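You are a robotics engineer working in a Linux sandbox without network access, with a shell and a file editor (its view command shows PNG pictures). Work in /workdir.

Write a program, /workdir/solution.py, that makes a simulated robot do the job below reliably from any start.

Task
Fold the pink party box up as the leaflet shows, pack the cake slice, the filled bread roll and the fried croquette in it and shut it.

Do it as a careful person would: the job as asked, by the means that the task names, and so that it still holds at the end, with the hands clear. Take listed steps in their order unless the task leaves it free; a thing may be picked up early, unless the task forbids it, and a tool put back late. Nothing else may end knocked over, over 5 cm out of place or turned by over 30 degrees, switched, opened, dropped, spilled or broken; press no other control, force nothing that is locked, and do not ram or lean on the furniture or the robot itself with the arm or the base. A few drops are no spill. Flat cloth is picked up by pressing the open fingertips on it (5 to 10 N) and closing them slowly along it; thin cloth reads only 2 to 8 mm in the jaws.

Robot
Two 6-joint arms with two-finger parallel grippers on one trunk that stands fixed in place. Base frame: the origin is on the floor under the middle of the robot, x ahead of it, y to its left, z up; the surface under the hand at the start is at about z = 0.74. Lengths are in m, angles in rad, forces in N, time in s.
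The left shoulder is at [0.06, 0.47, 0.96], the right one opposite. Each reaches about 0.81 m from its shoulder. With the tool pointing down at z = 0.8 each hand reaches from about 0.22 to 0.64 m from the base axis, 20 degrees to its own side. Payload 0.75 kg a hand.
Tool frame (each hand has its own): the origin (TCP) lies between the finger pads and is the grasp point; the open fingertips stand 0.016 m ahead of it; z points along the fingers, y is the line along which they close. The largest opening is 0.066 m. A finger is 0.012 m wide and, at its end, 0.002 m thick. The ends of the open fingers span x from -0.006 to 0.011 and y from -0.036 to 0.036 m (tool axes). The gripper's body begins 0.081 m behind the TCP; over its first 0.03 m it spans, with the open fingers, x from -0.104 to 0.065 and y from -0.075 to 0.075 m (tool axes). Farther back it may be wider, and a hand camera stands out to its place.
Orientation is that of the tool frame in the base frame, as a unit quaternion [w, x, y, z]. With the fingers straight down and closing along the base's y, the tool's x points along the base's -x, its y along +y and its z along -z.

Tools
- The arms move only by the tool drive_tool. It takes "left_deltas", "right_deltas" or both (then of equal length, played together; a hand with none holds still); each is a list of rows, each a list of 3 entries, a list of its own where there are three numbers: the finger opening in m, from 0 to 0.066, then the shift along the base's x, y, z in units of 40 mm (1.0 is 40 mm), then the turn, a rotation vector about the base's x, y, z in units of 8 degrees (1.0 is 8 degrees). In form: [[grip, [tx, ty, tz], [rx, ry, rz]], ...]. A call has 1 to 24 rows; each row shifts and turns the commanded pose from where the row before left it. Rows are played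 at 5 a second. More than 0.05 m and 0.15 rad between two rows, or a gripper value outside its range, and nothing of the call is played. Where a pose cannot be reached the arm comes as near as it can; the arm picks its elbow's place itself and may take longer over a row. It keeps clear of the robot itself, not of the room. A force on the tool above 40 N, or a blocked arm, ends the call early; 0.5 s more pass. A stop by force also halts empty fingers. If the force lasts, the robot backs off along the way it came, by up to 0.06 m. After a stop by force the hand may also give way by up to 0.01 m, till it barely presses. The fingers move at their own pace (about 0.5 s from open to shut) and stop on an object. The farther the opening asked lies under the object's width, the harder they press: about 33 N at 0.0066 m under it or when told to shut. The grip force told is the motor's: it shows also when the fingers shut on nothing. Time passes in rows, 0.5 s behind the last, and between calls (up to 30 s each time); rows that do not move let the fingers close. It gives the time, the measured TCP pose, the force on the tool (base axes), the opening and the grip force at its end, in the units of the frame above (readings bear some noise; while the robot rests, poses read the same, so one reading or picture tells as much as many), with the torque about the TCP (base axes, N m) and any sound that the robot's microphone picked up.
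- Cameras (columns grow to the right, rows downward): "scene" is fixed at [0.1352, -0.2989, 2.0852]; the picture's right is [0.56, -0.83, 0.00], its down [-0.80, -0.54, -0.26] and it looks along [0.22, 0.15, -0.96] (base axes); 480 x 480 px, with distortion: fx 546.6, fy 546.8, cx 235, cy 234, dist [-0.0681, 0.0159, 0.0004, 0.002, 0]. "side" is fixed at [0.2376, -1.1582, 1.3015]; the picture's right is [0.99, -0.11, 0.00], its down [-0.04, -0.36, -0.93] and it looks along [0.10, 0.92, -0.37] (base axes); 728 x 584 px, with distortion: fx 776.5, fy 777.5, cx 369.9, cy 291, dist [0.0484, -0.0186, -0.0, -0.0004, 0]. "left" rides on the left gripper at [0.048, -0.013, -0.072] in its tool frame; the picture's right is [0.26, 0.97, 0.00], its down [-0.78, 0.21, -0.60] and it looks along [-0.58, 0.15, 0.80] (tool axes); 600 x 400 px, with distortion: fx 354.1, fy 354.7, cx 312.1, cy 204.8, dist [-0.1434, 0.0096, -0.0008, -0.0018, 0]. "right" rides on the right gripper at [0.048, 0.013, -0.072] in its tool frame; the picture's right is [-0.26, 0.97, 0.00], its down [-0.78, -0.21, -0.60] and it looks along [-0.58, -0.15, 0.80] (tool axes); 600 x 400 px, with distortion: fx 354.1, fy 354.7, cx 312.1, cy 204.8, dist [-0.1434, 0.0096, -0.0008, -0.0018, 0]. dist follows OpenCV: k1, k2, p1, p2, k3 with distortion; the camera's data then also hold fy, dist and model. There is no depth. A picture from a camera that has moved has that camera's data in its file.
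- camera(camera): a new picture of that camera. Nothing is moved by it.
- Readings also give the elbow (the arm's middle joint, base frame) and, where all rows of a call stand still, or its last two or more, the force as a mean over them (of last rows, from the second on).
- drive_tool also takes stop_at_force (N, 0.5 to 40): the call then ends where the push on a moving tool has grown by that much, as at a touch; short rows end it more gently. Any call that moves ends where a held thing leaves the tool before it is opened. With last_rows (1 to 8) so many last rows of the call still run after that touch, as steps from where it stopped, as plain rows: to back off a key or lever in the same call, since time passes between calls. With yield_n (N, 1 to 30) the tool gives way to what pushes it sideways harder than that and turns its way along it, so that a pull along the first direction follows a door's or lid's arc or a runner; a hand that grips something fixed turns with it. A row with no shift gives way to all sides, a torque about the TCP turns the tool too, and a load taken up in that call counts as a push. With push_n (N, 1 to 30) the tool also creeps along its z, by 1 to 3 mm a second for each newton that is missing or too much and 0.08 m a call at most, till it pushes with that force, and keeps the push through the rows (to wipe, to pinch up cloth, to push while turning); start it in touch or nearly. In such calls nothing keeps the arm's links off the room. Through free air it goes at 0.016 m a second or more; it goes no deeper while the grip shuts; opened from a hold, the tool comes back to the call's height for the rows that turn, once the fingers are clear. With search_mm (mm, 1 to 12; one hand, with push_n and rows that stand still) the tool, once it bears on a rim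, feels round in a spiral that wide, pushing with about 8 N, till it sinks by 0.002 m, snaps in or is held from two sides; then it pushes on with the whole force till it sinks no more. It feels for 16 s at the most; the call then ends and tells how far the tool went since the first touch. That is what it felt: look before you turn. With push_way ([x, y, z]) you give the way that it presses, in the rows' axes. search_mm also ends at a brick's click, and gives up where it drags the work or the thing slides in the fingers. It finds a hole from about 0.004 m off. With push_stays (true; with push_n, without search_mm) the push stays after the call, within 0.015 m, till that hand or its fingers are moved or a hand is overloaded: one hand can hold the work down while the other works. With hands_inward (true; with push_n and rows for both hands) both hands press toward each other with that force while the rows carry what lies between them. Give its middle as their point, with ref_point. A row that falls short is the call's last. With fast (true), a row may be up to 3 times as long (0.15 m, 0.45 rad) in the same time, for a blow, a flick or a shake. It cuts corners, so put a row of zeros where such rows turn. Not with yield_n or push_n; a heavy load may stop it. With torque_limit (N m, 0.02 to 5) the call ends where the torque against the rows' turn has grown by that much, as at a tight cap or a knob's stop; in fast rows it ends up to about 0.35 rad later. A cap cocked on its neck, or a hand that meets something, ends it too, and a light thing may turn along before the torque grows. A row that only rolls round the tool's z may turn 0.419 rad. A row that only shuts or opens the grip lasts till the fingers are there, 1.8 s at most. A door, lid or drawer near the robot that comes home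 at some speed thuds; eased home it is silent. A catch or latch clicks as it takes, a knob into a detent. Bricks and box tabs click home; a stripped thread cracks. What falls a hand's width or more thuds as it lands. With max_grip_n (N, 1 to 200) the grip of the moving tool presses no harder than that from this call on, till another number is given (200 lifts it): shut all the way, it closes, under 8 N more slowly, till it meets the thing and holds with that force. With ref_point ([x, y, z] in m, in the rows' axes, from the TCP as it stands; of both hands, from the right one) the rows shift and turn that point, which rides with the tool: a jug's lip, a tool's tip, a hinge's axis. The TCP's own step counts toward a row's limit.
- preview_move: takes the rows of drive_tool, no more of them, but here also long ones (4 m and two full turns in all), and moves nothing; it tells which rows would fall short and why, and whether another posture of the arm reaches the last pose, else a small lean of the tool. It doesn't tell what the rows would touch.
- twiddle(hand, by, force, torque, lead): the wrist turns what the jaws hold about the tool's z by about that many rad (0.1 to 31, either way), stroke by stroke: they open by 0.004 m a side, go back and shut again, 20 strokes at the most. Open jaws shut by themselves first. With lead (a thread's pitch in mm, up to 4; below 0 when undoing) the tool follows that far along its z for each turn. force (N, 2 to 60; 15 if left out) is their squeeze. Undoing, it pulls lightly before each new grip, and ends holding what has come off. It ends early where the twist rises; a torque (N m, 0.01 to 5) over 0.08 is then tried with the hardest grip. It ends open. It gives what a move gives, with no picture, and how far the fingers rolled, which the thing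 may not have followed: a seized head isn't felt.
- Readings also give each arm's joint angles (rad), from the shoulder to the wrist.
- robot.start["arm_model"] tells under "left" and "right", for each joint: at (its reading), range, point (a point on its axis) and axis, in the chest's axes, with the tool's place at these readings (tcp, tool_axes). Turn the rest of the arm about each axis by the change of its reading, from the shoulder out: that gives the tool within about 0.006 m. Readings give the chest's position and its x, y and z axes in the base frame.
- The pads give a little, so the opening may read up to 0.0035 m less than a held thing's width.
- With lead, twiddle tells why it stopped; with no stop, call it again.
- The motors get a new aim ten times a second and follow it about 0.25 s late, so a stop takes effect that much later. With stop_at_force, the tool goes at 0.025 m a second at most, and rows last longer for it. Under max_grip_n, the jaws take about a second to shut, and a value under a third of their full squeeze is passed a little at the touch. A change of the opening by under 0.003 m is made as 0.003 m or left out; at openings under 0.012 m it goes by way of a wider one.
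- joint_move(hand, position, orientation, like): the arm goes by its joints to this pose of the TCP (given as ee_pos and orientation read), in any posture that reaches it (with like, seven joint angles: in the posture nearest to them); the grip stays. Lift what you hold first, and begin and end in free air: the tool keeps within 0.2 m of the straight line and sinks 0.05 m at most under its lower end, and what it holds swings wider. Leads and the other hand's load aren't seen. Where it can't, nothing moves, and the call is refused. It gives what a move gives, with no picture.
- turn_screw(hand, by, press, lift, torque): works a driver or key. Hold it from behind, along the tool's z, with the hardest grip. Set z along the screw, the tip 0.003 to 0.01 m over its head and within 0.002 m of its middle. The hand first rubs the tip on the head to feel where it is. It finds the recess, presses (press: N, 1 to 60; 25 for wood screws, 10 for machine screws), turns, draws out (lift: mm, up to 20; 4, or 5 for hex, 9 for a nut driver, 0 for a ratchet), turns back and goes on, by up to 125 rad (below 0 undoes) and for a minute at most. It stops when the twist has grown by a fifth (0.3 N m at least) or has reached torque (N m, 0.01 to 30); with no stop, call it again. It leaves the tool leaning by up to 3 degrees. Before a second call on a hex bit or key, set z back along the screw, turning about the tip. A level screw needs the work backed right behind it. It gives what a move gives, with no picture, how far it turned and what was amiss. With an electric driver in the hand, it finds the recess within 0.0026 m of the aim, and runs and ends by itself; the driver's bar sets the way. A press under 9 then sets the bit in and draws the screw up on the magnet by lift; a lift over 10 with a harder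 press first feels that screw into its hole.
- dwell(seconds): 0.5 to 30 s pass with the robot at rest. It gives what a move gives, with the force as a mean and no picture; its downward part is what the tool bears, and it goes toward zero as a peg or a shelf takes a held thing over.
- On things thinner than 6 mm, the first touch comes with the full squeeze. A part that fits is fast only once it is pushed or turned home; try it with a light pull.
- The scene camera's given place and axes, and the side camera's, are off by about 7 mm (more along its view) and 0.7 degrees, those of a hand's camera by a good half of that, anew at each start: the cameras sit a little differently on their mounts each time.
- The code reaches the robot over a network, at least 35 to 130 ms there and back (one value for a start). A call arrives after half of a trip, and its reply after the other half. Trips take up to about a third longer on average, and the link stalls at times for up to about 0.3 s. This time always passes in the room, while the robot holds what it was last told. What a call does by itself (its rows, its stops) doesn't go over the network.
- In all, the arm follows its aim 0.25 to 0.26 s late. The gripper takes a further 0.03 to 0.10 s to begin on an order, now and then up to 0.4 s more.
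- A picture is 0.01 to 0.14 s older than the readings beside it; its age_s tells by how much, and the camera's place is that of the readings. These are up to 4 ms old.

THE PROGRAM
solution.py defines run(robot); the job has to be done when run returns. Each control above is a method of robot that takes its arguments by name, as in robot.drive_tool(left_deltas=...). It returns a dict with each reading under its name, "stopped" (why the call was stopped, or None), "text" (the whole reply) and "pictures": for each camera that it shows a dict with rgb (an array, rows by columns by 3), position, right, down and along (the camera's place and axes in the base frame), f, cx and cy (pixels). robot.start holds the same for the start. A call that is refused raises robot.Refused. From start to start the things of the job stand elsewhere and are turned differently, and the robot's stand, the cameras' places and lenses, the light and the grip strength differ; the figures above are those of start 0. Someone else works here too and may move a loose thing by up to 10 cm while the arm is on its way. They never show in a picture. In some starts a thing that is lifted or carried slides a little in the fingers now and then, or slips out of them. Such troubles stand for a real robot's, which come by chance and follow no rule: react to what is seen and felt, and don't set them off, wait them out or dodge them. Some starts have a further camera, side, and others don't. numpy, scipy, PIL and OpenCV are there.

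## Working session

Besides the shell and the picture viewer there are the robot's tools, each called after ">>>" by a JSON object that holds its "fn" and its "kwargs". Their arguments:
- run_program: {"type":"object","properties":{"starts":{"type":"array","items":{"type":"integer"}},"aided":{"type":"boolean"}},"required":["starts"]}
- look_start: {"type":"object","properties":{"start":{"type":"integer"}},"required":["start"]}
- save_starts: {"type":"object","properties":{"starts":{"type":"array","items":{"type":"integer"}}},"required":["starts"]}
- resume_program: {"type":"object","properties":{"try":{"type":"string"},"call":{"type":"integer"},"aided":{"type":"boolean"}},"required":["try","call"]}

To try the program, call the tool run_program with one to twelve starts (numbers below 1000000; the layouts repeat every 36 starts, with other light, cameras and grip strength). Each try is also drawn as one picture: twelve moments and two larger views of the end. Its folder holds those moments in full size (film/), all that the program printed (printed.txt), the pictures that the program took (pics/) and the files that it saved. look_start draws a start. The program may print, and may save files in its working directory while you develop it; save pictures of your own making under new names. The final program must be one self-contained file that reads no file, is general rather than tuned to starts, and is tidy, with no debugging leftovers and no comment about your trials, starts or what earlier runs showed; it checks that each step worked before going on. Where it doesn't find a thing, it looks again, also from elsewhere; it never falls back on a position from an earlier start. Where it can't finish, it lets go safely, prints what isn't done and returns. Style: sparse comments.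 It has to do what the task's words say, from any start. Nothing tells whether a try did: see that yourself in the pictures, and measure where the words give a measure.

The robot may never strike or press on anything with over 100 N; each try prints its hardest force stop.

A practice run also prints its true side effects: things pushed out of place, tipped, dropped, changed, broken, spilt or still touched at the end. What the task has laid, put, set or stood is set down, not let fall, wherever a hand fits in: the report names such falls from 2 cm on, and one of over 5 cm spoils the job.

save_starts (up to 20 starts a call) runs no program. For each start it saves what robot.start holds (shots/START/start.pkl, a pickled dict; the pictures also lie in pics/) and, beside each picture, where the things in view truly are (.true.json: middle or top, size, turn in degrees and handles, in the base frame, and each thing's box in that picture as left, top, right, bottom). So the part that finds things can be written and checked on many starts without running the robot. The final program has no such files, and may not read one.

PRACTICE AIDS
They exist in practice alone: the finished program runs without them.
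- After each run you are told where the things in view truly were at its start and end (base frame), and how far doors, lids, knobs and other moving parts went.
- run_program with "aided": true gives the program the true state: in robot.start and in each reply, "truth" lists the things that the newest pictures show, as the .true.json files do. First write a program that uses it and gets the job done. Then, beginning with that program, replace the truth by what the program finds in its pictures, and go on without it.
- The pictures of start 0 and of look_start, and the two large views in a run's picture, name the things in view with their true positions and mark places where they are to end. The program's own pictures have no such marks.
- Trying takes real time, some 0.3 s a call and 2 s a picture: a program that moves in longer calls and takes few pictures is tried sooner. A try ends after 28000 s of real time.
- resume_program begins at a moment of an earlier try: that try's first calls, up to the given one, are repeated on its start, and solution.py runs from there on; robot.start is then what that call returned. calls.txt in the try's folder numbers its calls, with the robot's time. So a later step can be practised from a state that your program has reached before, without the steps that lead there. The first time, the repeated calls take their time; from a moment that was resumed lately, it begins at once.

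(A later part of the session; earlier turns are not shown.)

```bash
cd /workdir && cat dev/see.py dev/plan.py
```

```text
CREASES = list(PANELS)[1:]


def outline_samples(spacing=6):
    """Points along every panel's outline: its number, the point, and the way out of the panel there."""
    rows = []
    for number, (_, _, _, outline) in enumerate(PANELS.values()):
        corners = np.array(outline, float)
        sense = np.sign(cv2.contourArea(corners.astype(np.float32), True))
        for a, b in zip(corners, np.roll(corners, -1, 0)):
            n, (dx, dy) = int(np.linalg.norm(b - a) / spacing), unit(b - a)
            rows += [(number, *(a + (b - a) * (i + 0.5) / n), 0, dy * sense, -dx * sense, 0) for i in range(n)]
    rows = np.array(rows)
    return rows[:, 0].astype(int), rows[:, 1:4], rows[:, 4:]


PANEL_OF, EDGE_POINTS, EDGE_OUT = outline_samples()


def sample(image, pixels):
    pixels = pixels.astype(np.float32)
    return cv2.remap(image, pixels[..., 0], pixels[..., 1], cv2.INTER_LINEAR, borderMode=cv2.BORDER_REPLICATE)


class Picture:
    def __init__(self, data, arm=None):
        self.name, self.arm = arm.name if arm else 'scene', arm
        self.rgb = cv2.GaussianBlur(data['rgb'].astype(np.float32), (0, 0), 0.7) + 4
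        self.size = np.array(self.rgb.shape[1::-1])
        self.balance(np.ones(3))
        self.K = np.array([[data['f'], 0, data['cx']], [0, data.get('fy', data['f']), data['cy']], [0, 0, 1]])
        self.dist = np.array(data.get('dist', np.zeros(5)), float)
        self.mount = np.array(data['position']) * 1000, frame(np.array(data['along']), np.array(data['down']))
        if arm:
            self.q = arm.q - arm.offset
            p, R, _ = arm.kin.forward(self.q)
            self.mount = R.T @ (self.mount[0] - p), R.T @ self.mount[1]

    def balance(self, white):
        r, g, b = (self.rgb / white.astype(np.float32)).transpose(2, 0, 1)
        self.light = (r + g + b) / 3
        self.yellow = ((r + g) / 2 - b) / self.light
        self.pink = (r + 1.7 * b - 2.7 * g) / self.light - 0.6 * np.maximum(self.yellow - 0.15, 0)
        self.light /= np.percentile(self.light, 85)

    def table_colour(self):
        _, pixels, seen = self.plan(0, (420, 50), (110, 500), 5)
        bright = seen & (sample(self.light, pixels) > 0.6) & (sample(self.yellow, pixels) < 0.45)
        pink = sample(self.pink, pixels)[bright]
        return np.median(sample(self.rgb, pixels)[bright][pink <= np.percentile(pink, 25)], 0)

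    def place(self, error, offset=None):
        """Put the camera where it truly is, given the errors of its mount and of the arm's joints."""
        p, R = self.arm.kin.forward(self.q + offset)[:2] if self.arm else (np.zeros(3), np.eye(3))
        self.p, self.R = p + R @ (self.mount[0] + error[:3]), R @ turn(error[3:]) @ self.mount[1]

    def project(self, points):
        local = (points - self.p) @ self.R
        xy = local[..., :2] / np.maximum(local[..., 2:], 1)
        xy /= np.maximum(1, np.linalg.norm(xy, axis=-1, keepdims=True) / 1.5)
        x, y = xy[..., 0], xy[..., 1]
        k1, k2, p1, p2, k3 = self.dist
        r = x * x + y * y
        radial = 1 + r * (k1 + r * (k2 + r * k3))
        return np.stack([x * radial + 2 * p1 * x * y + p2 * (r + 2 * x * x),
                         y * radial + p1 * (r + 2 * y * y) + 2 * p2 * x * y], -1) * self.K[[0, 1], [0, 1]] + self.K[:2, 2]

    def shows(self, pixels):
        return ((pixels > 4) & (pixels < self.size - 5)).all(-1)

    def plan(self, height, centre, half, step):
        """A level grid of points, with the pixels that show them and whether these lie in the picture."""
        axes = [c + np.arange(-h, h + 1e-3, step) for c, h in zip(centre, half)]
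        grid = np.stack(np.meshgrid(*axes, [TABLE + height], indexing='ij'), -1)[:, :, 0]
        pixels = self.project(grid)
        return grid, pixels, self.shows(pixels)

    def edges(self, pixels, normals, reach):
        """How far out along each normal the card ends against the table, and whether it does so clearly."""
        steps = np.arange(-reach - 5, reach + 6)
        line = pixels[:, None] + normals[:, None] * steps[:, None]
        pink, light = sample(self.pink, line), sample(self.light, line)

        def part(values, *offsets):
            return np.mean([values[:, 5 + k:len(steps) - 5 + k] for k in offsets], 0)

        drop = part(pink, -3, -2, -1) - part(pink, 1, 2, 3)
        good = (drop > 0.17) & (part(pink, -3, -2) > 0.15) & (np.minimum(part(light, 3, 4), part(light, 5)) > 0.45)
        good &= self.shows(line[:, 5:-5])
        best = np.argmax(good * drop * (1 - 0.5 * np.abs(steps[5:-5]) / reach), 1)
        slope = np.maximum(-np.diff(np.take_along_axis(pink, best[:, None] + np.arange(2, 9), 1)), 0) ** 2 + 1e-9
        return steps[5 + best] + slope @ np.arange(-2.5, 3) / slope.sum(1), good[np.arange(len(best)), best]


class Estimate:
    """The blank's pose and fold angles with the errors of the cameras and joints, in one Kalman filter."""
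    BOX, FOLDS = np.arange(3), np.arange(3, 18)
    CAMERA = {'scene': np.arange(18, 24), 'left': np.arange(24, 30), 'right': np.arange(30, 36)}
    OFFSET = {'left': np.arange(36, 42), 'right': np.arange(42, 48)}
    DELTA = np.r_[np.full(18, 0.1), np.tile([0.1] * 3 + [1e-4] * 3, 3), np.full(12, 1e-4)]

    def __init__(self):
        self.x = np.zeros(48)
        self.P = np.diag(np.r_[500, 500, 90, [0.3] * 15, 7, 7, 12, [0.7 * D] * 3, ([3.5, 3.5, 6] + [0.4 * D] * 3) * 2,
                               np.array([1.5, 1, 1, 3.5, 2, 3] * 2) * D] ** 2)

    @property
    def box(self):
        return Pose(*self.x[self.BOX])

    @property
    def angles(self):
        return dict(zip(CREASES, self.x[self.FOLDS]))

    def put(self, index, values, spread):
        self.x[index] = values
        self.P[index], self.P[:, index] = 0, 0
        self.loosen(index, spread)

    def loosen(self, index, spread):
        self.P[index, index] += np.square(spread)

    def fold(self, angles, spread=8):
        self.put(self.FOLDS[[CREASES.index(name) for name in angles]], list(angles.values()), spread)

    def place(self, picture, x=None):
        x = self.x if x is None else x
        picture.place(x[self.CAMERA[picture.name]], x[self.OFFSET[picture.name]] if picture.arm else None)
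        return picture

    def frames(self, x):
        box = Pose(*x[self.BOX])
        R, t = map(np.array, zip(*panel_frames(dict(zip(CREASES, x[self.FOLDS]))).values()))
        return box.R @ R, t @ box.R.T + box.c

    def silhouette(self, picture, x):
        """The mask of the card's faces, and the outline samples on its rim: number, point, normal and pixels per mm."""
        R, t = self.frames(x)
        inside = np.einsum('ni,ni->n', R[:, :, 2], self.place(picture, x).p - t) > 1.5
        local, R, t = EDGE_POINTS + Z * 3 * inside[PANEL_OF, None], R[PANEL_OF], t[PANEL_OF]
        points = np.einsum('nij,nj->ni', R, local) + t
        pixels = picture.project(points)
        mask = np.zeros(picture.size[::-1], np.uint8)
        for number in range(len(PANELS)):
            cv2.fillPoly(mask, [np.round(pixels[PANEL_OF == number] * 8).astype(np.int32)], 1, shift=3)
        out, along = (picture.project(points + np.einsum('nij,nj->ni', R, way)) - pixels for way in (EDGE_OUT, np.cross(Z, EDGE_OUT)))
        normals = along[:, ::-1] * [1, -1] / (np.linalg.norm(along, axis=1, keepdims=True) + 1e-9)
        normals *= np.sign(np.sum(normals * out, 1, keepdims=True))
        scale = picture.K[0, 0] / np.linalg.norm(points - picture.p, axis=1)
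        steps = np.c_[-2 - scale, -4 - scale, 2 + 2 * scale, 3 + 4 * scale, 4 + 7 * scale]
        cover = sample(mask, pixels[:, None] + normals[:, None] * steps[..., None])
        rim = np.nonzero(picture.shows(pixels) & (cover == [1, 1, 0, 0, 0]).all(1))[0]
        return mask, rim, local[rim], normals[rim], scale[rim]

    def fit(self, picture):
        """Fit the card's rim to the picture, if it fits. Gives how many rim samples agree and how many don't."""
        x, prior, reach = self.x, np.linalg.inv(self.P), None
        active = np.r_[self.BOX, self.FOLDS, self.CAMERA[picture.name], self.OFFSET.get(picture.name, self.BOX[:0])]
        while reach is None or reach > 2:
            _, rim, local, normals, scale = self.silhouette(picture, x)
            if len(rim) < 8:
                return 0, 0

            def pixels(x):
                R, t = self.frames(x)
                return self.place(picture, x).project(np.einsum('nij,nj->ni', R[PANEL_OF[rim]], local) + t[PANEL_OF[rim]])

            now, J = pixels(x), np.zeros((len(rim), len(x)))
            for i in active:
                J[:, i] = np.sum((pixels(x + np.eye(len(x))[i] * self.DELTA[i]) - now) * normals, 1) / self.DELTA[i]
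            reach = reach * 0.6 if reach else min(4 + 2.5 * np.percentile(np.sum(J @ self.P * J, 1), 85) ** 0.5, 70)
            miss, found = picture.edges(now, normals, max(int(reach), 3))
            noise, rest = 0.4 + 0.5 * scale, miss
            for k in (3, 2, 1.5, 1, 1):
                weights = found / (3 * noise + reach / 3) ** 2 / (1 + (rest / (noise + reach / 4) / k) ** 2) ** 2
                P = np.linalg.inv(prior + J.T * weights @ J)
                new = self.x + P @ (J.T * weights) @ (miss + J @ (x - self.x))
                rest = miss - J @ (new - x)
            x = new
        across = pixels(x)[:, None] + normals[:, None] * np.outer(3 + 2 * noise, (-1, 1))[..., None]
        pink, light = sample(picture.pink, across).T, sample(picture.light, across).T
        agree = found & (np.abs(rest) < 2.5 * noise)
        differ = ~agree & ((pink[0] < 0.12) & (light[0] > 0.62) | (pink[1] > 0.2) & (light[1] > 0.4))
        self.debug = pixels(x), agree, differ, (x - self.x) @ prior @ (x - self.x)  #DEV
        agree, differ, surprise = agree.sum(), differ.sum(), (x - self.x) @ prior @ (x - self.x)
        if agree < 12 + 1.5 * differ or surprise > 60:
            return 0, differ + agree * (surprise > 60)
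        self.x, self.P = x, (P + P.T) / 2
        return agree, differ

    def measure(self, pictures, name):
        """Swing a panel to where its free edges lie on edges in the pictures, also against other card."""
        (_, point, out, _), number = PANELS[name], list(PANELS).index(name)
        free = (PANEL_OF == number) & ((EDGE_POINTS[:, :2] - point) @ out > 12) & ((np.abs(EDGE_POINTS[:, 0]) > 90) | (name == 'flap'))
        angles, box = np.arange(-60, 131, 3), self.box
        frames = [panel_frames({**self.angles, name: a})[name] for a in angles]
        points, ahead = (np.array([(EDGE_POINTS[free] + Z * 1.5 + way) @ R.T + t for R, t in frames]) @ box.R.T + box.c
                         for way in (0, np.cross(Z, EDGE_OUT[free])))
        score = 0.05 * (np.abs(angles - self.angles[name]) < 20)
        for picture in map(self.place, pictures):
            pixels = picture.project(points)
            along = picture.project(ahead) - pixels
            reach = 1 + 2 * picture.K[0, 0] / np.linalg.norm(points - picture.p, axis=2, keepdims=True)
            across = along[..., ::-1] * [1, -1] / (np.linalg.norm(along, axis=2, keepdims=True) + 1e-9) * reach
            light = np.array([sample(picture.light, pixels + across * k) for k in np.linspace(-1, 1, 7)])
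            contrast = np.minimum(np.ptp(np.log(light), axis=0) / 0.18, 1) * (light.min(0) > 0.3) * picture.shows(pixels)
            score += contrast.mean(1) / len(pictures)
        best = angles[score > score.max() - 0.03].mean()
        self.scores[name] = round(best), round(score.max(), 2), round(score[np.abs(angles - best) > 20].max(), 2)  #DEV
        if score.max() > max(0.55, 0.12 + score[np.abs(angles - best) > 20].max()):
            self.fold({name: best}, 3)

    scores = {}  #DEV

    def search(self, picture, yaws):
        """The pose at which the card's shape best covers what is pink, found in a plan view at 4 mm a pixel."""
        grid, pixels, seen = self.place(picture).plan(3, (450, 100), (600, 800), 4)
        votes = np.where(sample(picture.pink, pixels) > 0.17, 1.0, -1.0 * (sample(picture.light, pixels) > 0.6)) * seen
        i, j, found = 135, 200, []
        for yaw in yaws:
            shape = sample(self.silhouette(picture, np.r_[grid[i, j, :2], yaw, self.x[3:]])[0], pixels[i - 80:i + 81, j - 80:j + 81])
            score = cv2.matchTemplate(votes.astype(np.float32), shape.astype(np.float32), cv2.TM_CCORR) / shape.sum()
            found.append((score.max(), *grid[80:-80, 80:-80].reshape(-1, 3)[score.argmax(), :2], yaw))
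        return max(found)


def blobs(mask, joined=None):
    count, labels = cv2.connectedComponents((mask if joined is None else joined).astype(np.uint8))
    return [mask & (labels == i) for i in range(1, count)]


def grown(mask, radius):
    return cv2.distanceTransform((~mask).astype(np.uint8), cv2.DIST_L2, 5) <= radius


def square(size):
    return np.ones((int(size), int(size)), np.uint8)


class Table:
    """The table's near and right edges and the leaflet that stands on it, from a scene picture."""

    def __init__(self, picture, blank):
        grid, pixels, seen = picture.plan(0, (550, 0), (400, 700), 4)
        x, y = grid[:, 0, 0], grid[0, :, 1]
        pink, light, yellow = (sample(channel, pixels) for channel in (picture.pink, picture.light, picture.yellow))
        top = seen & (light > 0.55) & (np.abs(yellow) < 0.15)
        self.near = x[(top[:, (y > -300) & (y < 400)].mean(1) < 0.25) & (x < 400)].max(initial=x[0])
        self.right = y[(top[(x > self.near + 20) & (x < 650)].mean(0) < 0.2) & (y < -250)].max(initial=y[0])
        prints = seen & (pink > 0.15) & ~grown(sample(blank, pixels) > 0, 5) & (grid[..., 0] > self.near + 200) & (grid[..., 1] > self.right + 40)
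        prints = cv2.erode(prints.astype(np.uint8), square(3)) > 0
        if prints.sum() < 100:
            raise Trouble('the leaflet is not in view')
        hull = ConvexHull(grid[max(blobs(prints, grown(prints, 11)), key=np.sum)][:, :2])
        nx, ny, _ = hull.equations[np.argmax(-hull.equations[:, 0] * np.ptp(hull.points[hull.simplices, 1], axis=1))]
        self.faces = np.array([(nx, ny), (-ny, nx), (ny, -nx)])
        self.bounds = (hull.points @ self.faces.T).max(0) + (24, 45, 30)

    def room(self, points):
        """How far these points stay from the leaflet, which leans back and reaches beyond its drawings."""
        return (points[:, :2] @ self.faces.T - self.bounds + (points[:, 2:] - TABLE) * (0.5, 0, 0)).max(1).min()


class Food:
    SIZES = {'cake slice': (54, 42, 28, 1), 'bread roll': (51, 51, 28, 25), 'croquette': (58, 24, 21, 9)}  # with the corner radius

    def __init__(self, kind, centre, axis):
        self.kind, self.centre, self.axis = kind, np.r_[centre[:2], TABLE], axis
        self.length, self.width, self.height, corner = self.SIZES[kind]
        half = np.array([self.length, self.width]) / 2
        flat = np.stack(np.meshgrid(*np.linspace(-half, half, 9).T), -1).reshape(-1, 2)
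        core = np.clip(flat, corner - half, half - corner)
        flat = core + (flat - core) / np.maximum(np.linalg.norm(flat - core, axis=1, keepdims=True) / corner, 1)
        self.points = self.centre + flat @ [axis, np.cross(Z, axis)] + Z * (self.height - min(corner, 6))

    def inside(self, box):
        return (np.abs((self.centre - box.c) @ box.R) < (80, 62, 1)).all()

    def carried(self, box, other):
        return Food(self.kind, box.carried(other, self.centre), other.R @ box.R.T @ self.axis)

    def gap(self, points):
        return np.linalg.norm(self.points[:, None, :2] - points[:, :2], axis=2).min(initial=999)


def patch_shape(points, smear=np.zeros(3)):
    """A patch's middle, long axis, length and width, less the smear of its height in a slanted view."""
    values, vectors = np.linalg.eigh((np.cov(points.T) - np.outer(smear, smear) / 16)[:2, :2])
    return points.mean(0), np.r_[vectors[:, 1], 0], *(4 * np.sqrt(np.maximum(values[::-1], 1)))


def find_cake(picture, table, *window):
    """By the row of three blue dots on its icing."""
    grid, pixels, seen = picture.plan(30, *window)
    step, turns = window[-1], np.array([rot(Z, a) for a in range(0, 180, 6)])
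    blue = np.where(sample(picture.light, pixels) > 0.5, -sample(picture.yellow, pixels), -1).astype(np.float32)
    seen &= (grid[..., 0] > table.near) & (grid[..., 1] > table.right)
    spots = np.argwhere(seen & (blue > 0.04) & (cv2.morphologyEx(blue, cv2.MORPH_TOPHAT, square(16 / step)) > 0.02))[:30000]
    if not len(spots):
        return []
    pattern = np.array([(x, y, 0) for y in (0, -12, 12) for x in (-15, 0, 15)]) @ turns.transpose(0, 2, 1)
    values = sample(blue, (spots[:, None] + pattern[..., :2].reshape(-1, 2) / step)[..., ::-1]).reshape(-1, len(turns), 9)
    score = (values[..., :3].min(2) - np.maximum(values[..., 3:].max(2), 0)) * (values.min(2) > -0.3)
    spot, way = np.unravel_index(score.argmax(), score.shape)
    if score.max() < 0.025:
        return []
    near = (np.abs((grid - grid[tuple(spots[spot])]) @ turns[way])[..., :2] < (24, 11)).all(2)
    dots = near & (blue > values[spot, way, :3].min() - score.max() / 2)
    return [Food('cake slice', *patch_shape(grid[dots])[:2])]


def find_foods(picture, table, centre=(480, -30), half=(300, 600), step=2):
    """The foods in view; the roll and the croquette show as a round and a long orange patch."""
    cake = find_cake(picture, table, centre, half, step)
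    grid, pixels, seen = picture.plan(14, centre, half, step)
    seen &= (grid[..., 0] > table.near) & (grid[..., 1] > table.right)
    mask = seen & (sample(picture.yellow, pixels) > 0.45) & (sample(picture.light, pixels) > 0.25)
    foods = list(cake)
    for patch in blobs(cv2.morphologyEx(mask.astype(np.uint8), cv2.MORPH_OPEN, square(10 / step)) > 0):
        ray = grid[patch].mean(0) - picture.p
        middle, axis, length, width = patch_shape(grid[patch], 24 * ray / ray[2])
        if 42 < length < 75 and width > 17 and all(f.gap(middle[None]) > 10 for f in cake):
            foods.append(Food('bread roll', middle, X) if width > 38 else Food('croquette', middle, axis))
    return foods
PLATFORM = 184.0, 833.0      # front edge and top of the robot's own base plate
COLUMN = 90.0       # radius of the column beneath that plate


def lean(toward, deg):
    return rot(np.cross(Z, toward), deg)


def down(bulk):
    """Fingers down, with the hand's bulky side (tool -x) facing that way."""
    return frame(-Z, np.cross(Z, bulk))


def heading(deg):
    return np.array([cos(deg), sin(deg), 0])


def home(arm, p):
    d = arm.kin.shoulder - p
    return np.arctan2(d[1], d[0]) / D


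def pad(R, side, grip=OPEN):
    """From the tip of the finger on that side to the point between the tips."""
    return -np.sign(side @ R[:, 1]) * R[:, 1] * grip / 2


def hand_blocks(grip):
    """The hand as blocks (x, y and z ranges) about the point between the tips: body first, then fingers."""
    blocks = [(-22, 22, -75, 75, -113, -88), (22, 65, -18, 18, -110, -80), (-104, -55, -22, 22, -145, -108),
              (-55, 30, -30, 30, -150, -113), (-28, 28, -28, 28, -240, -150)]
    for w, y0, y1, z0, z1 in ((12, 1, 11, -25, -12), (17, 3, 17, -38, -25), (22, 4, 24, -52, -38), (26, 5, 31, -88, -52)):
        blocks += [(-w, w, grip / 2 + y0, grip / 2 + y1, z0, z1), (-w, w, -grip / 2 - y1, -grip / 2 - y0, z0, z1)]
    blocks = np.array(blocks, float).reshape(-1, 3, 2)
    return blocks.mean(2), np.diff(blocks)[..., 0] / 2


GRID = np.array([(x, y, z) for x in (-1, 0, 1) for y in (-1, -0.5, 0, 0.5, 1) for z in (-1, 0, 1)])


def block_gap(local, centres, halves):
    d = np.abs(local[:, None] - centres) - halves
    return np.min(np.linalg.norm(np.maximum(d, 0), axis=2) + np.minimum(d.max(2), 0), initial=99)


def jaw_gap(points, p, R, grip):
    """How far these points stay from the fingertips and from the room between the fingers."""
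    return block_gap((points - p) @ R, [(0, 0, -45)], (7, grip / 2 + 2, 45))


class Hand:
    def __init__(self, p, R, grip):
        self.p, self.R = p, R
        self.centres, self.halves = hand_blocks(grip)
        self.points = (self.centres[:, None] + self.halves[:, None] * GRID).reshape(-1, 3) @ R.T + p
        self.body = self.points[:5 * len(GRID)]

    def gap(self, points, blocks=slice(None)):
        local = (points - self.p) @ self.R
        return block_gap(local[np.linalg.norm(local + 100 * Z, axis=1) < 200], self.centres[blocks], self.halves[blocks])


class Option:
    """One way for an arm to do a step, with the smallest margin (mm) that it leaves."""
    reach, margin, graze, line, linked, shared, hands = 592, 99, 4, 0, True, None, None

    def __init__(self, arm, poses, cost=0.0, **data):
        self.arm, self.poses, self.cost = arm, poses, cost
        self.__dict__.update(data)
        self.p, self.R, self.grip = poses[0]

    def margins(self, table, things, worked):
        kin, q = self.arm.kin, None
        self.why = 'given'  #DEV
        yield self.margin
        self.why = 'reach'  #DEV
        yield self.reach - max(kin.reach(p, R) for p, R, _ in self.poses)
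        for i, pose in enumerate(self.poses):
            hand = Hand(*pose)
            self.hands.append(hand)
            self.why = 'platform'  #DEV
            yield np.maximum(hand.points[:, 0] - PLATFORM[0], hand.points[:, 2] - PLATFORM[1]).min() - 10
            self.why = 'table'  #DEV
            yield min(hand.body[:, 2].min() - TABLE - 5, table.room(hand.points))
            self.why = 'things'  #DEV
            yield min(hand.gap(things[min(i, len(things) - 1)]) + self.graze, hand.gap(worked, slice(5)))
        for p, R, _ in self.poses:
            q = kin.inverse(p, R, q if self.linked else None)
            self.why = 'j' + str(np.argmin((q - self.arm.limits) * [[1], [-1]]))  #DEV
            yield min(np.min((q - self.arm.limits) * [[1], [-1]]) / D * 1.5, q[4] / D - 10)

    def rate(self, table, things, worked=np.zeros((0, 3)), least=-10):
        """things: what the hand must miss, pose by pose. worked: what its fingers alone may touch."""
        if self.hands is None:
            self.hands = []
            why = 'given'  #DEV
            for margin in self.margins(table, things, worked):
                if margin < self.margin: why = self.why  #DEV
                self.margin = min(self.margin, margin)
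                if margin <= least:
                    self.margin = -np.inf
                    break
            self.why = why  #DEV
        return self

    @property
    def merit(self):
        return worth(self.margin) - self.cost


def worth(margin):
    return min(margin, 18) - max(10 - margin, 0)


def ranked(options):
    return sorted((o for o in options if o.margin > -np.inf), key=lambda o: -o.merit)


def choose(workers, holders, match, rate, least=-10):
    """The best matching pair of options that keeps the hands apart, after its smallest margin."""
    best, choice, holders, most = -np.inf, (-np.inf, None, None), sorted(holders, key=lambda o: o.cost), worth(99)
    for w in ranked(workers):
        for h in holders:
            if w.merit + 2 * most - h.cost <= best:
                break
            if w.arm is not h.arm and match(w, h) and w.merit + rate(h).merit + most > best:
                apart = min(min(a.gap(h.hands[0].points), h.hands[0].gap(a.points)) for a in w.hands[:w.shared]) - 8
                if w.merit + h.merit + worth(apart) > best and apart > least:
                    best, choice = w.merit + h.merit + worth(apart), (min(w.margin, h.margin, apart), w, h)
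    return choice
```

```bash
cd /workdir && cat dev/base.py
```

```text
class Bench(Motion):
    """Keeps track of the box and the foods, and moves them about the table."""
    SPOTS = {'base': [(0, 15), (0, -30)], 'back': [(0, 90)], 'lid': [(0, 165), (0, 230)], 'front': [(0, -100)], 'inner': [(0, -165)],
             ('side', 1): [(105, 0)], ('side', -1): [(-105, 0)]}

    def __init__(self, robot, start):
        super().__init__(robot, start)
        self.estimate, self.table, self.white, self.seen = Estimate(), None, {}, {}
        self.outcomes, self.attempt, self.locked = [{}], 0, False

    @property
    def box(self):
        return self.estimate.box

    @property
    def angles(self):
        return self.estimate.angles

    @property
    def foods(self):
        """Where they were last seen; those in the box go with it."""
        return {kind: food.carried(box, self.box) if food.inside(box) else food for kind, (food, box) in self.seen.items()}

    def raised(self):
        return [name for name, (R, _) in panel_frames(self.angles).items() if R[2, 2] < 0.99]

    def things(self, box, but=()):
        """Points on the raised panels and on the foods, were the box in that pose."""
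        now = self.box
        foods = [now.carried(box, f.points) if f.inside(now) else f.points for f in self.foods.values() if f.kind not in but]
        return np.vstack([panel_points(box, self.angles, [name for name in self.raised() if name not in but]), *foods])

    def move(self, goals):
        top = max(panel_points(self.box, {**self.angles, **angles}, PANELS)[:, 2].max() for angles in self.outcomes)
        self.travel(goals, max(top - TABLE + 28, 90))

    def parked(self, arm, y=480):
        return np.array([300, y * arm.side, TABLE + 200]), down(X), OPEN

    def picture(self, arm=None):
        name = arm.name if arm else 'scene'
        picture = self.estimate.place(Picture(self.robot.camera(camera=name)['pictures'][name], arm))
        if name not in self.white:
            self.white[name] = picture.table_colour()
        picture.balance(self.white[name])
        return picture

    def explain(self, pictures, shift):
        """Fit the likeliest outcome of the last step to the pictures. Gives how many rim samples agree and how many don't."""
        fits = []
        for angles in self.outcomes:
            estimate = copy.deepcopy(self.estimate)
            estimate.loosen(Estimate.BOX, (shift, shift, shift / 3))
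            estimate.loosen(np.r_[Estimate.OFFSET['left'], Estimate.OFFSET['right']], 0.04 * D)
            estimate.loosen(Estimate.FOLDS, np.where(np.abs(estimate.x[Estimate.FOLDS]) > 5, shift / 5, 0))
            estimate.fold(angles)
            agree, differ = np.sum([estimate.fit(picture) for picture in pictures], 0)
            fits.append((agree / 15 - differ - 12 * bool(fits), agree, differ, estimate))
        _, agree, differ, estimate = max(fits, key=lambda fit: fit[0])
        self.fits = fits  #DEV
        if agree > 3 * differ:
            self.estimate, self.outcomes = estimate, [{}]
            for arm in self.arms:
                arm.correct(estimate.x[Estimate.OFFSET[arm.name]])
        return agree, differ

    def views(self, arm, target, height):
        """The poses from which the arm's camera sees the target between the fingers."""
        options = []
        for bulk in range(0, 360, 30):
            for way, deg in [(0, 0)] + [(way, deg) for way in range(0, 360, 45) for deg in (17, 34)]:
                R = lean(heading(way), deg) @ down(heading(bulk))
                ray = R @ (-sin(22), 0, cos(22))
                p = target + ray * (height - 88 * R[2, 2]) / ray[2] - R @ (45, 0, -88)
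                if p[0] > 270 and p[1] * arm.side > -200:
                    options.append(Option(arm, [(p, R, OPEN)], bulk=heading(bulk)).rate(self.table, [np.zeros((0, 3))]))
        return [o for o in options if o.margin > 14]

    def lookout(self, arm, target):
        wanted = target + (-70, 190 * arm.side, 0)
        options = [o for o in self.views(arm, target, 220) if (o.p - target)[1] * arm.side > 130]
        if not options:
            return self.parked(arm)
        return min(options, key=lambda o: np.linalg.norm((o.p - wanted)[:2]) - 150 * o.bulk @ heading(-30 * arm.side)).poses[0]

    def find_box(self, picture, yaws):
        score, *pose = self.estimate.search(picture, yaws)
        if score > 0.4:
            self.estimate.put(Estimate.BOX, pose, (12, 12, 3))
            self.estimate.fit(picture)
        return score > 0.4

    def inspect(self, shift=5):
        """Look the box over with all cameras, and search for it if it isn't as expected."""
        self.let_go()
        for attempt in range(4):
            self.move({arm: self.lookout(arm, self.box(0, 40)) for arm in self.arms})
            pictures = [self.picture(), self.picture(self.left), self.picture(self.right)]
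            worked, (agree, differ) = self.outcomes[0], self.explain(pictures, shift)
            if agree > 3 * differ:
                for name in LEAVES:
                    if name in worked:
                        self.estimate.measure(pictures, name)
                return
            if attempt:
                self.move({arm: self.parked(arm, 400 + 60 * attempt) for arm in self.arms})
                pictures = [self.picture()]
            self.find_box(pictures[0], self.box.yaw + np.arange(-45, 46, 3))
        raise Trouble('the box is not found')

    def confirm(self, planned, *arms):
        """Check from where the hands are that the box still lies as planned, and refine its pose."""
        agree, differ = self.explain([self.picture(arm) for arm in arms], 4)
        if agree <= 3 * differ + 20:
            agree, differ = self.explain([self.picture()], 4)
        if 0 < differ >= agree / 3 or not self.box.near(planned, 14, 5):
            raise Trouble('the box has moved')

    def calibrate(self):
        """Look at the blank in postures far apart until the cameras' places on the hands are known."""
        for arm, other in (self.arms, self.arms[::-1]):
            options = self.views(arm, self.box(0, 30), 110)
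            joints, taken = np.array([arm.kin.inverse(o.p, o.R) for o in options]) * [1, 1, 1, 1, 1, 0.4], []
            while options and len(taken) < 7 and self.estimate.P.diagonal()[Estimate.CAMERA[arm.name][:3]].max() > 1.2:
                taken.append(np.linalg.norm(joints[:, None] - (joints[taken] if taken else joints.mean(0)), axis=2).min(1).argmax())
                self.move({arm: options[taken[-1]].poses[0], other: self.parked(other)})
                self.explain([self.picture(arm)], 0)

    def survey(self):
        """Find the blank, the table and the foods, and calibrate the arms and cameras on the blank."""
        self.estimate, self.table = Estimate(), None
        for y in (480, 600, 330):
            self.move({arm: self.parked(arm, y) for arm in self.arms})
            picture = self.picture()
            if self.find_box(picture, range(-180, 180, 4)):
                break
        else:
            raise Trouble('the blank is not found')
        self.table = Table(picture, self.estimate.silhouette(picture, self.estimate.x)[0])
        self.inspect(0)
        self.calibrate()
        self.move({arm: self.parked(arm) for arm in self.arms})
        agree, differ = self.explain([self.picture()], 0)
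        if agree <= 8 * differ:
            raise Trouble('the blank has moved')
        self.table = Table(picture, self.estimate.silhouette(picture, self.estimate.x)[0])
        self.find_foods()

    def find_foods(self):
        found, spots = {}, [(x, y) for y in (-250, -80, -380) for x in (350, 520)]
        for spot in [None, *spots]:
            if spot:
                options = self.views(self.right, np.r_[spot, TABLE], 200)
                self.move({self.left: self.parked(self.left), self.right: max(options, key=lambda o: -o.R[2, 2]).poses[0]})
            else:
                self.move({arm: self.parked(arm, 560) for arm in self.arms})
            for picture in [self.picture()] + ([self.picture(self.right)] if spot else []):
                found = {**{f.kind: f for f in find_foods(picture, self.table)}, **found}
            if len(found.keys() | {f.kind for f in self.foods.values() if f.inside(self.box)}) == len(Food.SIZES):
                self.seen.update({kind: (food, self.box) for kind, food in found.items()})
                return
        raise Trouble('not found: ' + ', '.join(kind for kind in Food.SIZES if kind not in found))

    def approach(self, options, planned):
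        """Bring the hands to just over their first poses, checking on the way that the box is still there."""
        height = max(max(o.p[2] for o in options) - TABLE + 30, self.things(planned)[:, 2].max(initial=0) - TABLE + 28, 90)
        goals = {o.arm: (o.arm.above(o.p, o.R, height), o.R, o.grip) for o in options}
        self.move({arm: goals.get(arm) or self.parked(arm) for arm in self.arms})
        self.confirm(planned, *goals)
        self.go({o.arm: [at(planned.carried(self.box, o.p) + Z * 15)] for o in options}, step=25, free=True)

    def press(self, spots, force):
        self.go({arm: [at(p + Z * 5, step=6), at(p - Z, push=-Z * 3, step=3)] for arm, p in spots.items()})
        if any(arm.tip[2] > p[2] + 7 for arm, p in spots.items()):
            raise Trouble('something is in the way of the fingers')
        self.go({arm: [at(arm.tip, push=-Z * force)] for arm in spots})

    def footing(self, box):
        """The margin that the box leaves to the table's edge, the leaflet and the foods beside it."""
        points = panel_points(box, self.angles, PANELS)
        beside = [f.gap(points) - 8 for f in self.foods.values() if not f.inside(self.box)]
        return min(box(*MIDDLE)[0] - self.table.near - 22, self.table.room(points), *beside)

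    def draggers(self, goal):
        """Rated ways for a hand to press on the flat card and go along with it to that pose."""
        box, half, options = self.box, self.box.towards(goal, 0.5), []
        things = [self.things(box), self.things(goal)]
        spots = [(*spot, 3) for name, spots in self.SPOTS.items() if name not in self.raised() for spot in spots]
        for arm, spot, deg, bulk in product(self.arms, spots, (20, 34), (0, 60, -60)):
            R = lean(heading(home(arm, half(*spot))), deg) @ down(heading(bulk))
            poses = [(b(*spot), b.R @ half.R.T @ R, 0) for b in (box, goal)]
            options.append(Option(arm, poses, deg / 10 + abs(bulk) / 30 + np.linalg.norm(spot - MIDDLE) / 60, spot=np.array(spot),
                                  margin=min(p[0] for p, _, _ in poses) - self.table.near, shared=1, graze=9).rate(self.table, things))
        return options

    def pinches(self, *boxes):
        """Ways to take an upright side between the pads, with the box in each of these poses."""
        sides, height = [s for s in (1, -1) if self.angles['side', s] > 70], 44 if self.locked else 32
        return [Option(arm, [(box(s * 84, y, height), lean(box.y, tilt) @ down(box.y * bulk), 48) for box in boxes],
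                       abs(y) / 10 + abs(tilt) / 10, side=s)
                for s, arm, y, tilt, bulk in product(sides, self.arms, (0, -20, 20), range(-36, 37, 12), (-1, 1))]

    def pinch(self, option, planned):
        """Take a side; this also stands it upright, while the box slides to suit the fingers."""
        self.go({option.arm: [at(planned.carried(self.box, option.p) - self.box.x * 2.5 * option.side, step=8)]})
        self.shut(option.arm, 20)
        if not 0.7 < option.arm.width < 7:
            raise Trouble('the side is not held')
        self.estimate.fold({('side', option.side): 90}, 2)

    def pull(self, option, goal):
        box, arm = self.box, option.arm
        self.approach([option], box)
        self.pinch(option, box)
        start, p, R = self.box, arm.tip, arm.R
        self.estimate.put(Estimate.BOX, np.r_[goal.c[:2], goal.yaw], (8, 8, 3))
        self.go({arm: [at(start.carried(b, p), b.R @ start.R.T @ R) for b in (start.towards(goal, 0.5), goal)]}, step=12)

    def slide(self, hands, goal):
        box = self.box
        self.approach(hands, box)
        path = [self.box.towards(goal, t) for t in np.linspace(0, 1, 5)]
        self.press({o.arm: path[0](*o.spot) for o in hands}, 7)
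        self.estimate.put(Estimate.BOX, np.r_[goal.c[:2], goal.yaw], (12, 12, 4 if len(hands) == 2 else 10))
        ways = {o.arm: [at(np.r_[b(*o.spot)[:2], o.arm.tip[2]], b.R @ box.R.T @ o.R, step=10,
                           push=5 * unit(b(*o.spot) - a(*o.spot) + 1e-6) - Z * 7) for a, b in zip(path, path[1:])] for o in hands}
        self.go({o.arm: ways[o.arm] + [at(push=-Z * 7), at(), at(goal(*o.spot) + Z * 20, step=10)] for o in hands})

    def mover(self, goal):
        """How to get the box towards that pose: by a side, or flat under the fingertips, where it takes both hands to turn it."""
        def apart(a, b):
            return (a.arm is self.left and np.linalg.norm(a.spot - b.spot) >= 135
                    and min((p[0] - q[0])[1] for p, q in zip(a.poses, b.poses)) > 90)

        box = self.box
        for part in (goal, box.towards(goal, 0.5)):
            for o in ranked(o.rate(self.table, [self.things(box), self.things(part)]) for o in self.pinches(box, part))[:1]:
                if o.margin > 3:
                    self.note('drag', part, o.margin, [o])  #DEV
                    return partial(self.pull, o, part)
        for part in (goal, box.towards(goal, 0.5), centred(goal(*MIDDLE), box.yaw)):
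            options = self.draggers(part)
            margin, *hands = choose(options, options, apart, lambda o: o)
            if margin > 0:
                self.note('drag', part, margin, hands)  #DEV
                return partial(self.slide, hands, part)
        for o in ranked(options):
            if np.linalg.norm(o.spot - MIDDLE) < 120 and o.margin > 0:
                self.note('drag', part, o.margin, [o])  #DEV
                return partial(self.slide, [o], part)
        raise Trouble('the box is out of reach')

    def drag(self, goal):
        """Move the box towards that pose; a wide turn is made in parts, where there is room for it."""
        box = self.box
        spin = wrap(goal.yaw - box.yaw)
        if abs(spin) > 55:
            hub = max((np.array([x, y, TABLE]) for x in range(400, 289, -10) for y in range(80, 181, 20)),
                      key=lambda p: min(self.table.room(p[None]), np.hypot(*p[:2]) - COLUMN, 265) - p[1] / 20)
            goal = centred(hub, box.yaw + 45 * np.sign(spin) * (np.linalg.norm(box(*MIDDLE) - hub) < 45))
        elif min(self.table.room(panel_points(box.towards(goal, t), self.angles, PANELS)) for t in (0.25, 0.5, 0.75)) < -8:
            goal = centred(goal(*MIDDLE), box.yaw)
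        self.mover(goal)()
        self.inspect(0)

    def plan(self, box, step, least):
        """step(box) gives the worker's and the holder's options, the worked panels, and angles that these pass through."""
        if self.footing(box) <= least:
            return -np.inf, None, None
        workers, holders, worked, states = step(box)
        riders = [name for name in states[-1] if name not in worked]
        things, now = self.things(box, worked + riders), panel_points(box, self.angles, worked + riders)
        last = np.vstack([things, panel_points(box, {**self.angles, **states[-1]}, riders)])
        swept = np.vstack([things] + [panel_points(box, {**self.angles, **angles}, worked + riders) for angles in states])
        margin, worker, holder = choose([o.rate(self.table, [things, things, last], now, least) for o in workers], holders,
                                        lambda a, b: a.line == b.line, lambda o: o.rate(self.table, [swept], now, least), least)
        return min(margin, self.footing(box)), worker, holder

    def arrange(self, step, usual):
        """Drag the box to where a step can be done, at or near its usual pose; gives the hands' options there."""
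        goal, wanted = None, 4
        for _ in range(14):
            margin, *hands = self.plan(self.box, step, wanted) if self.box.near(usual, 90, 17) else [-np.inf]
            if margin > wanted:
                self.note('plan', self.box, margin, hands)  #DEV
                return hands
            if goal:
                wanted -= 2 * (self.box.near(goal, 20, 8) and wanted > -6)
                self.drag(goal)
                continue
            best = -7
            for dx, dy, spin in sorted(np.mgrid[-60:61:20, -40:41:40, -10:11:10].reshape(3, -1).T, key=lambda d: np.linalg.norm(d * (1, 1, 3))):
                pose = Pose(usual.c[0] + dx, usual.c[1] + dy, usual.yaw + spin)
                margin = self.plan(pose, step, best + 1)[0]
                if margin > best + 1:
                    best, goal = margin, pose
                if best >= 10:
                    break
            self.note('goal', goal, best, [])  #DEV
            if not goal:
                break
            wanted = min(wanted, best - 3)
        raise Trouble('no place is found for the next step')

    def engage(self, step, usual, force=20):
        """Hold the box down with one hand and bring the other to its place; gives that one's option."""
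        worker, holder = self.arrange(step, usual)
        planned = self.box
        self.approach([worker, holder], planned)
        if holder.grip:
            self.pinch(holder, planned)
        else:
            self.press({holder.arm: planned.carried(self.box, holder.p)}, force)
        self.confirm(planned, worker.arm)
        return worker

    def grasps(self, food, askew):
        """Ways to take a food: the fingertips' place, the hand's orientation, the width between the pads and a cost."""
        ways = {'cake slice': [(90, 42, 0), (0, 54, 6)], 'croquette': [(90, 24, 0), (60, 28, 8), (120, 28, 8), (0, 58, 14)],
                'bread roll': [(a, 51, 0) for a in range(0, 180, 30)]}[food.kind]
        for angle, width, cost in ways:
            for flip in (0, 180) if askew or not cost else ():
                closing = rot(Z, angle + flip) @ food.axis
                for tilt in (0, 12, -12, 24, -24, 33, -33, 40, -40):
                    R = rot(closing, tilt) @ frame(-Z, closing)
                    p = food.centre + Z * food.height / 2 + R[:, 2] * (food.height / 2 - food.height / 4 - 3 * sin(abs(tilt))) / cos(tilt)
                    yield p, R, width, cost + abs(tilt) / 8 + max(-(R @ (-sin(22), 0, cos(22)))[2] * -20 + 15, 0)

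    def transfers(self, food, places, height, askew):
        """Rated ways to take the food to one of these places: a Food, the floor's height, the hand's lean and a cost."""
        things, options = self.things(self.box, [food.kind]), []
        for (p, R, width, cost), (place, floor, tilt, extra) in product(self.grasps(food, askew), places):
            spin = tilt @ frame(Z, place.axis) @ frame(Z, R[:, 0] * [1, 1, 0] if food.kind == 'bread roll' else food.axis).T
            p1, angle = place.centre + spin @ (p - food.centre) + Z * floor, rotvec(spin)
            poses = [(p, R, min(width + 20, OPEN)), ((p + p1) / 2 + Z * height, turn(angle / 2) @ R, width),
                     (p1, spin @ R, min(width + 7, OPEN))]
            option = Option(self.right, poses, cost + extra + np.linalg.norm(angle), width=width, height=height, up=tilt[:, 2],
                            margin=min(jaw_gap(things, *pose) for pose in poses[::2]))
            option.place = place  #DEV
            options.append(option.rate(self.table, [things], least=-2))
        return ranked(options)

    def spot(self, kind, near):
        """Look for a food near that point with the right hand's camera."""
        found = [f for f in find_foods(self.picture(self.right), self.table, near[:2], (70, 70), 1) if f.kind == kind]
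        if not found:
            raise Trouble(f'the {kind} is not where it should be')
        self.seen[kind] = min(found, key=lambda f: np.linalg.norm(f.centre - near)), self.box

    def sight(self, kind, transfers):
        """Hover over a food until the way chosen to move it still suits what the hand's camera shows."""
        planned = None
        for _ in range(4):
            ways = transfers(self.foods[kind])
            if not ways:
                raise Trouble(f'no way is found to move the {kind}')
            for o in ways if planned else ():
                if o.merit > ways[0].merit - 8 and np.linalg.norm(o.p - planned.p) < 25 and np.trace(o.R @ planned.R.T) > 2.8:
                    return o
            planned = ways[0]
            self.move({self.right: (planned.p + planned.R @ (12, 0, -75), planned.R, OPEN), self.left: self.lookout(self.left, self.box(0, 60))})
            self.spot(kind, planned.p)
        raise Trouble(f'the {kind} keeps moving')

    def carry(self, kind, transfers, before_placing=lambda p: p):
        """Take a food to another place with the right hand, or put it back if that can't be done."""
        arm, o = self.right, self.sight(kind, transfers)
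        self.note('carry', o.place, o.margin, [o])  #DEV
        (p, R, grip), _, (p1, R1, grip1) = o.poses
        self.go({arm: [at(p - R[:, 2] * 35, R, grip)]}, step=20, free=True)
        self.go({arm: [at(p, step=8)]})
        self.shut(arm, 4)
        held, rise = arm.width, o.up * o.height / o.up[2]
        if not o.width - 14 < held < o.width + 2:
            raise Trouble(f'the {kind} is not held well')
        try:
            self.go({arm: [at(p + Z * o.height, step=12), at(p1 + rise + Z * 5, R1)]}, step=20, free=True)
            p1 = before_placing(p1)
            self.go({arm: [at(p1 + rise - o.up * 5, step=5)]}, free=True)
        except Trouble:
            if arm.width > held - 7:
                self.go({arm: [at(p + Z * o.height, R, step=20), at(p + Z * 2, step=8)]})
            raise
        if arm.width < held - 7:
            raise Trouble(f'the {kind} has slipped')
        self.go({arm: [at(p1 + o.up * min(o.height - 6, 15), step=10), at(p1, step=4)]})
        self.open(arm, grip1)
        self.go({arm: [at(p1 + R1 @ (0, 0, -30), step=10), at(p1 + R1 @ (0, 0, -75) + Z * 10),
                       at(p1 + R1 @ (12, 0, -75) + Z * 10, grip=OPEN)]})
        self.spot(kind, p1)
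```

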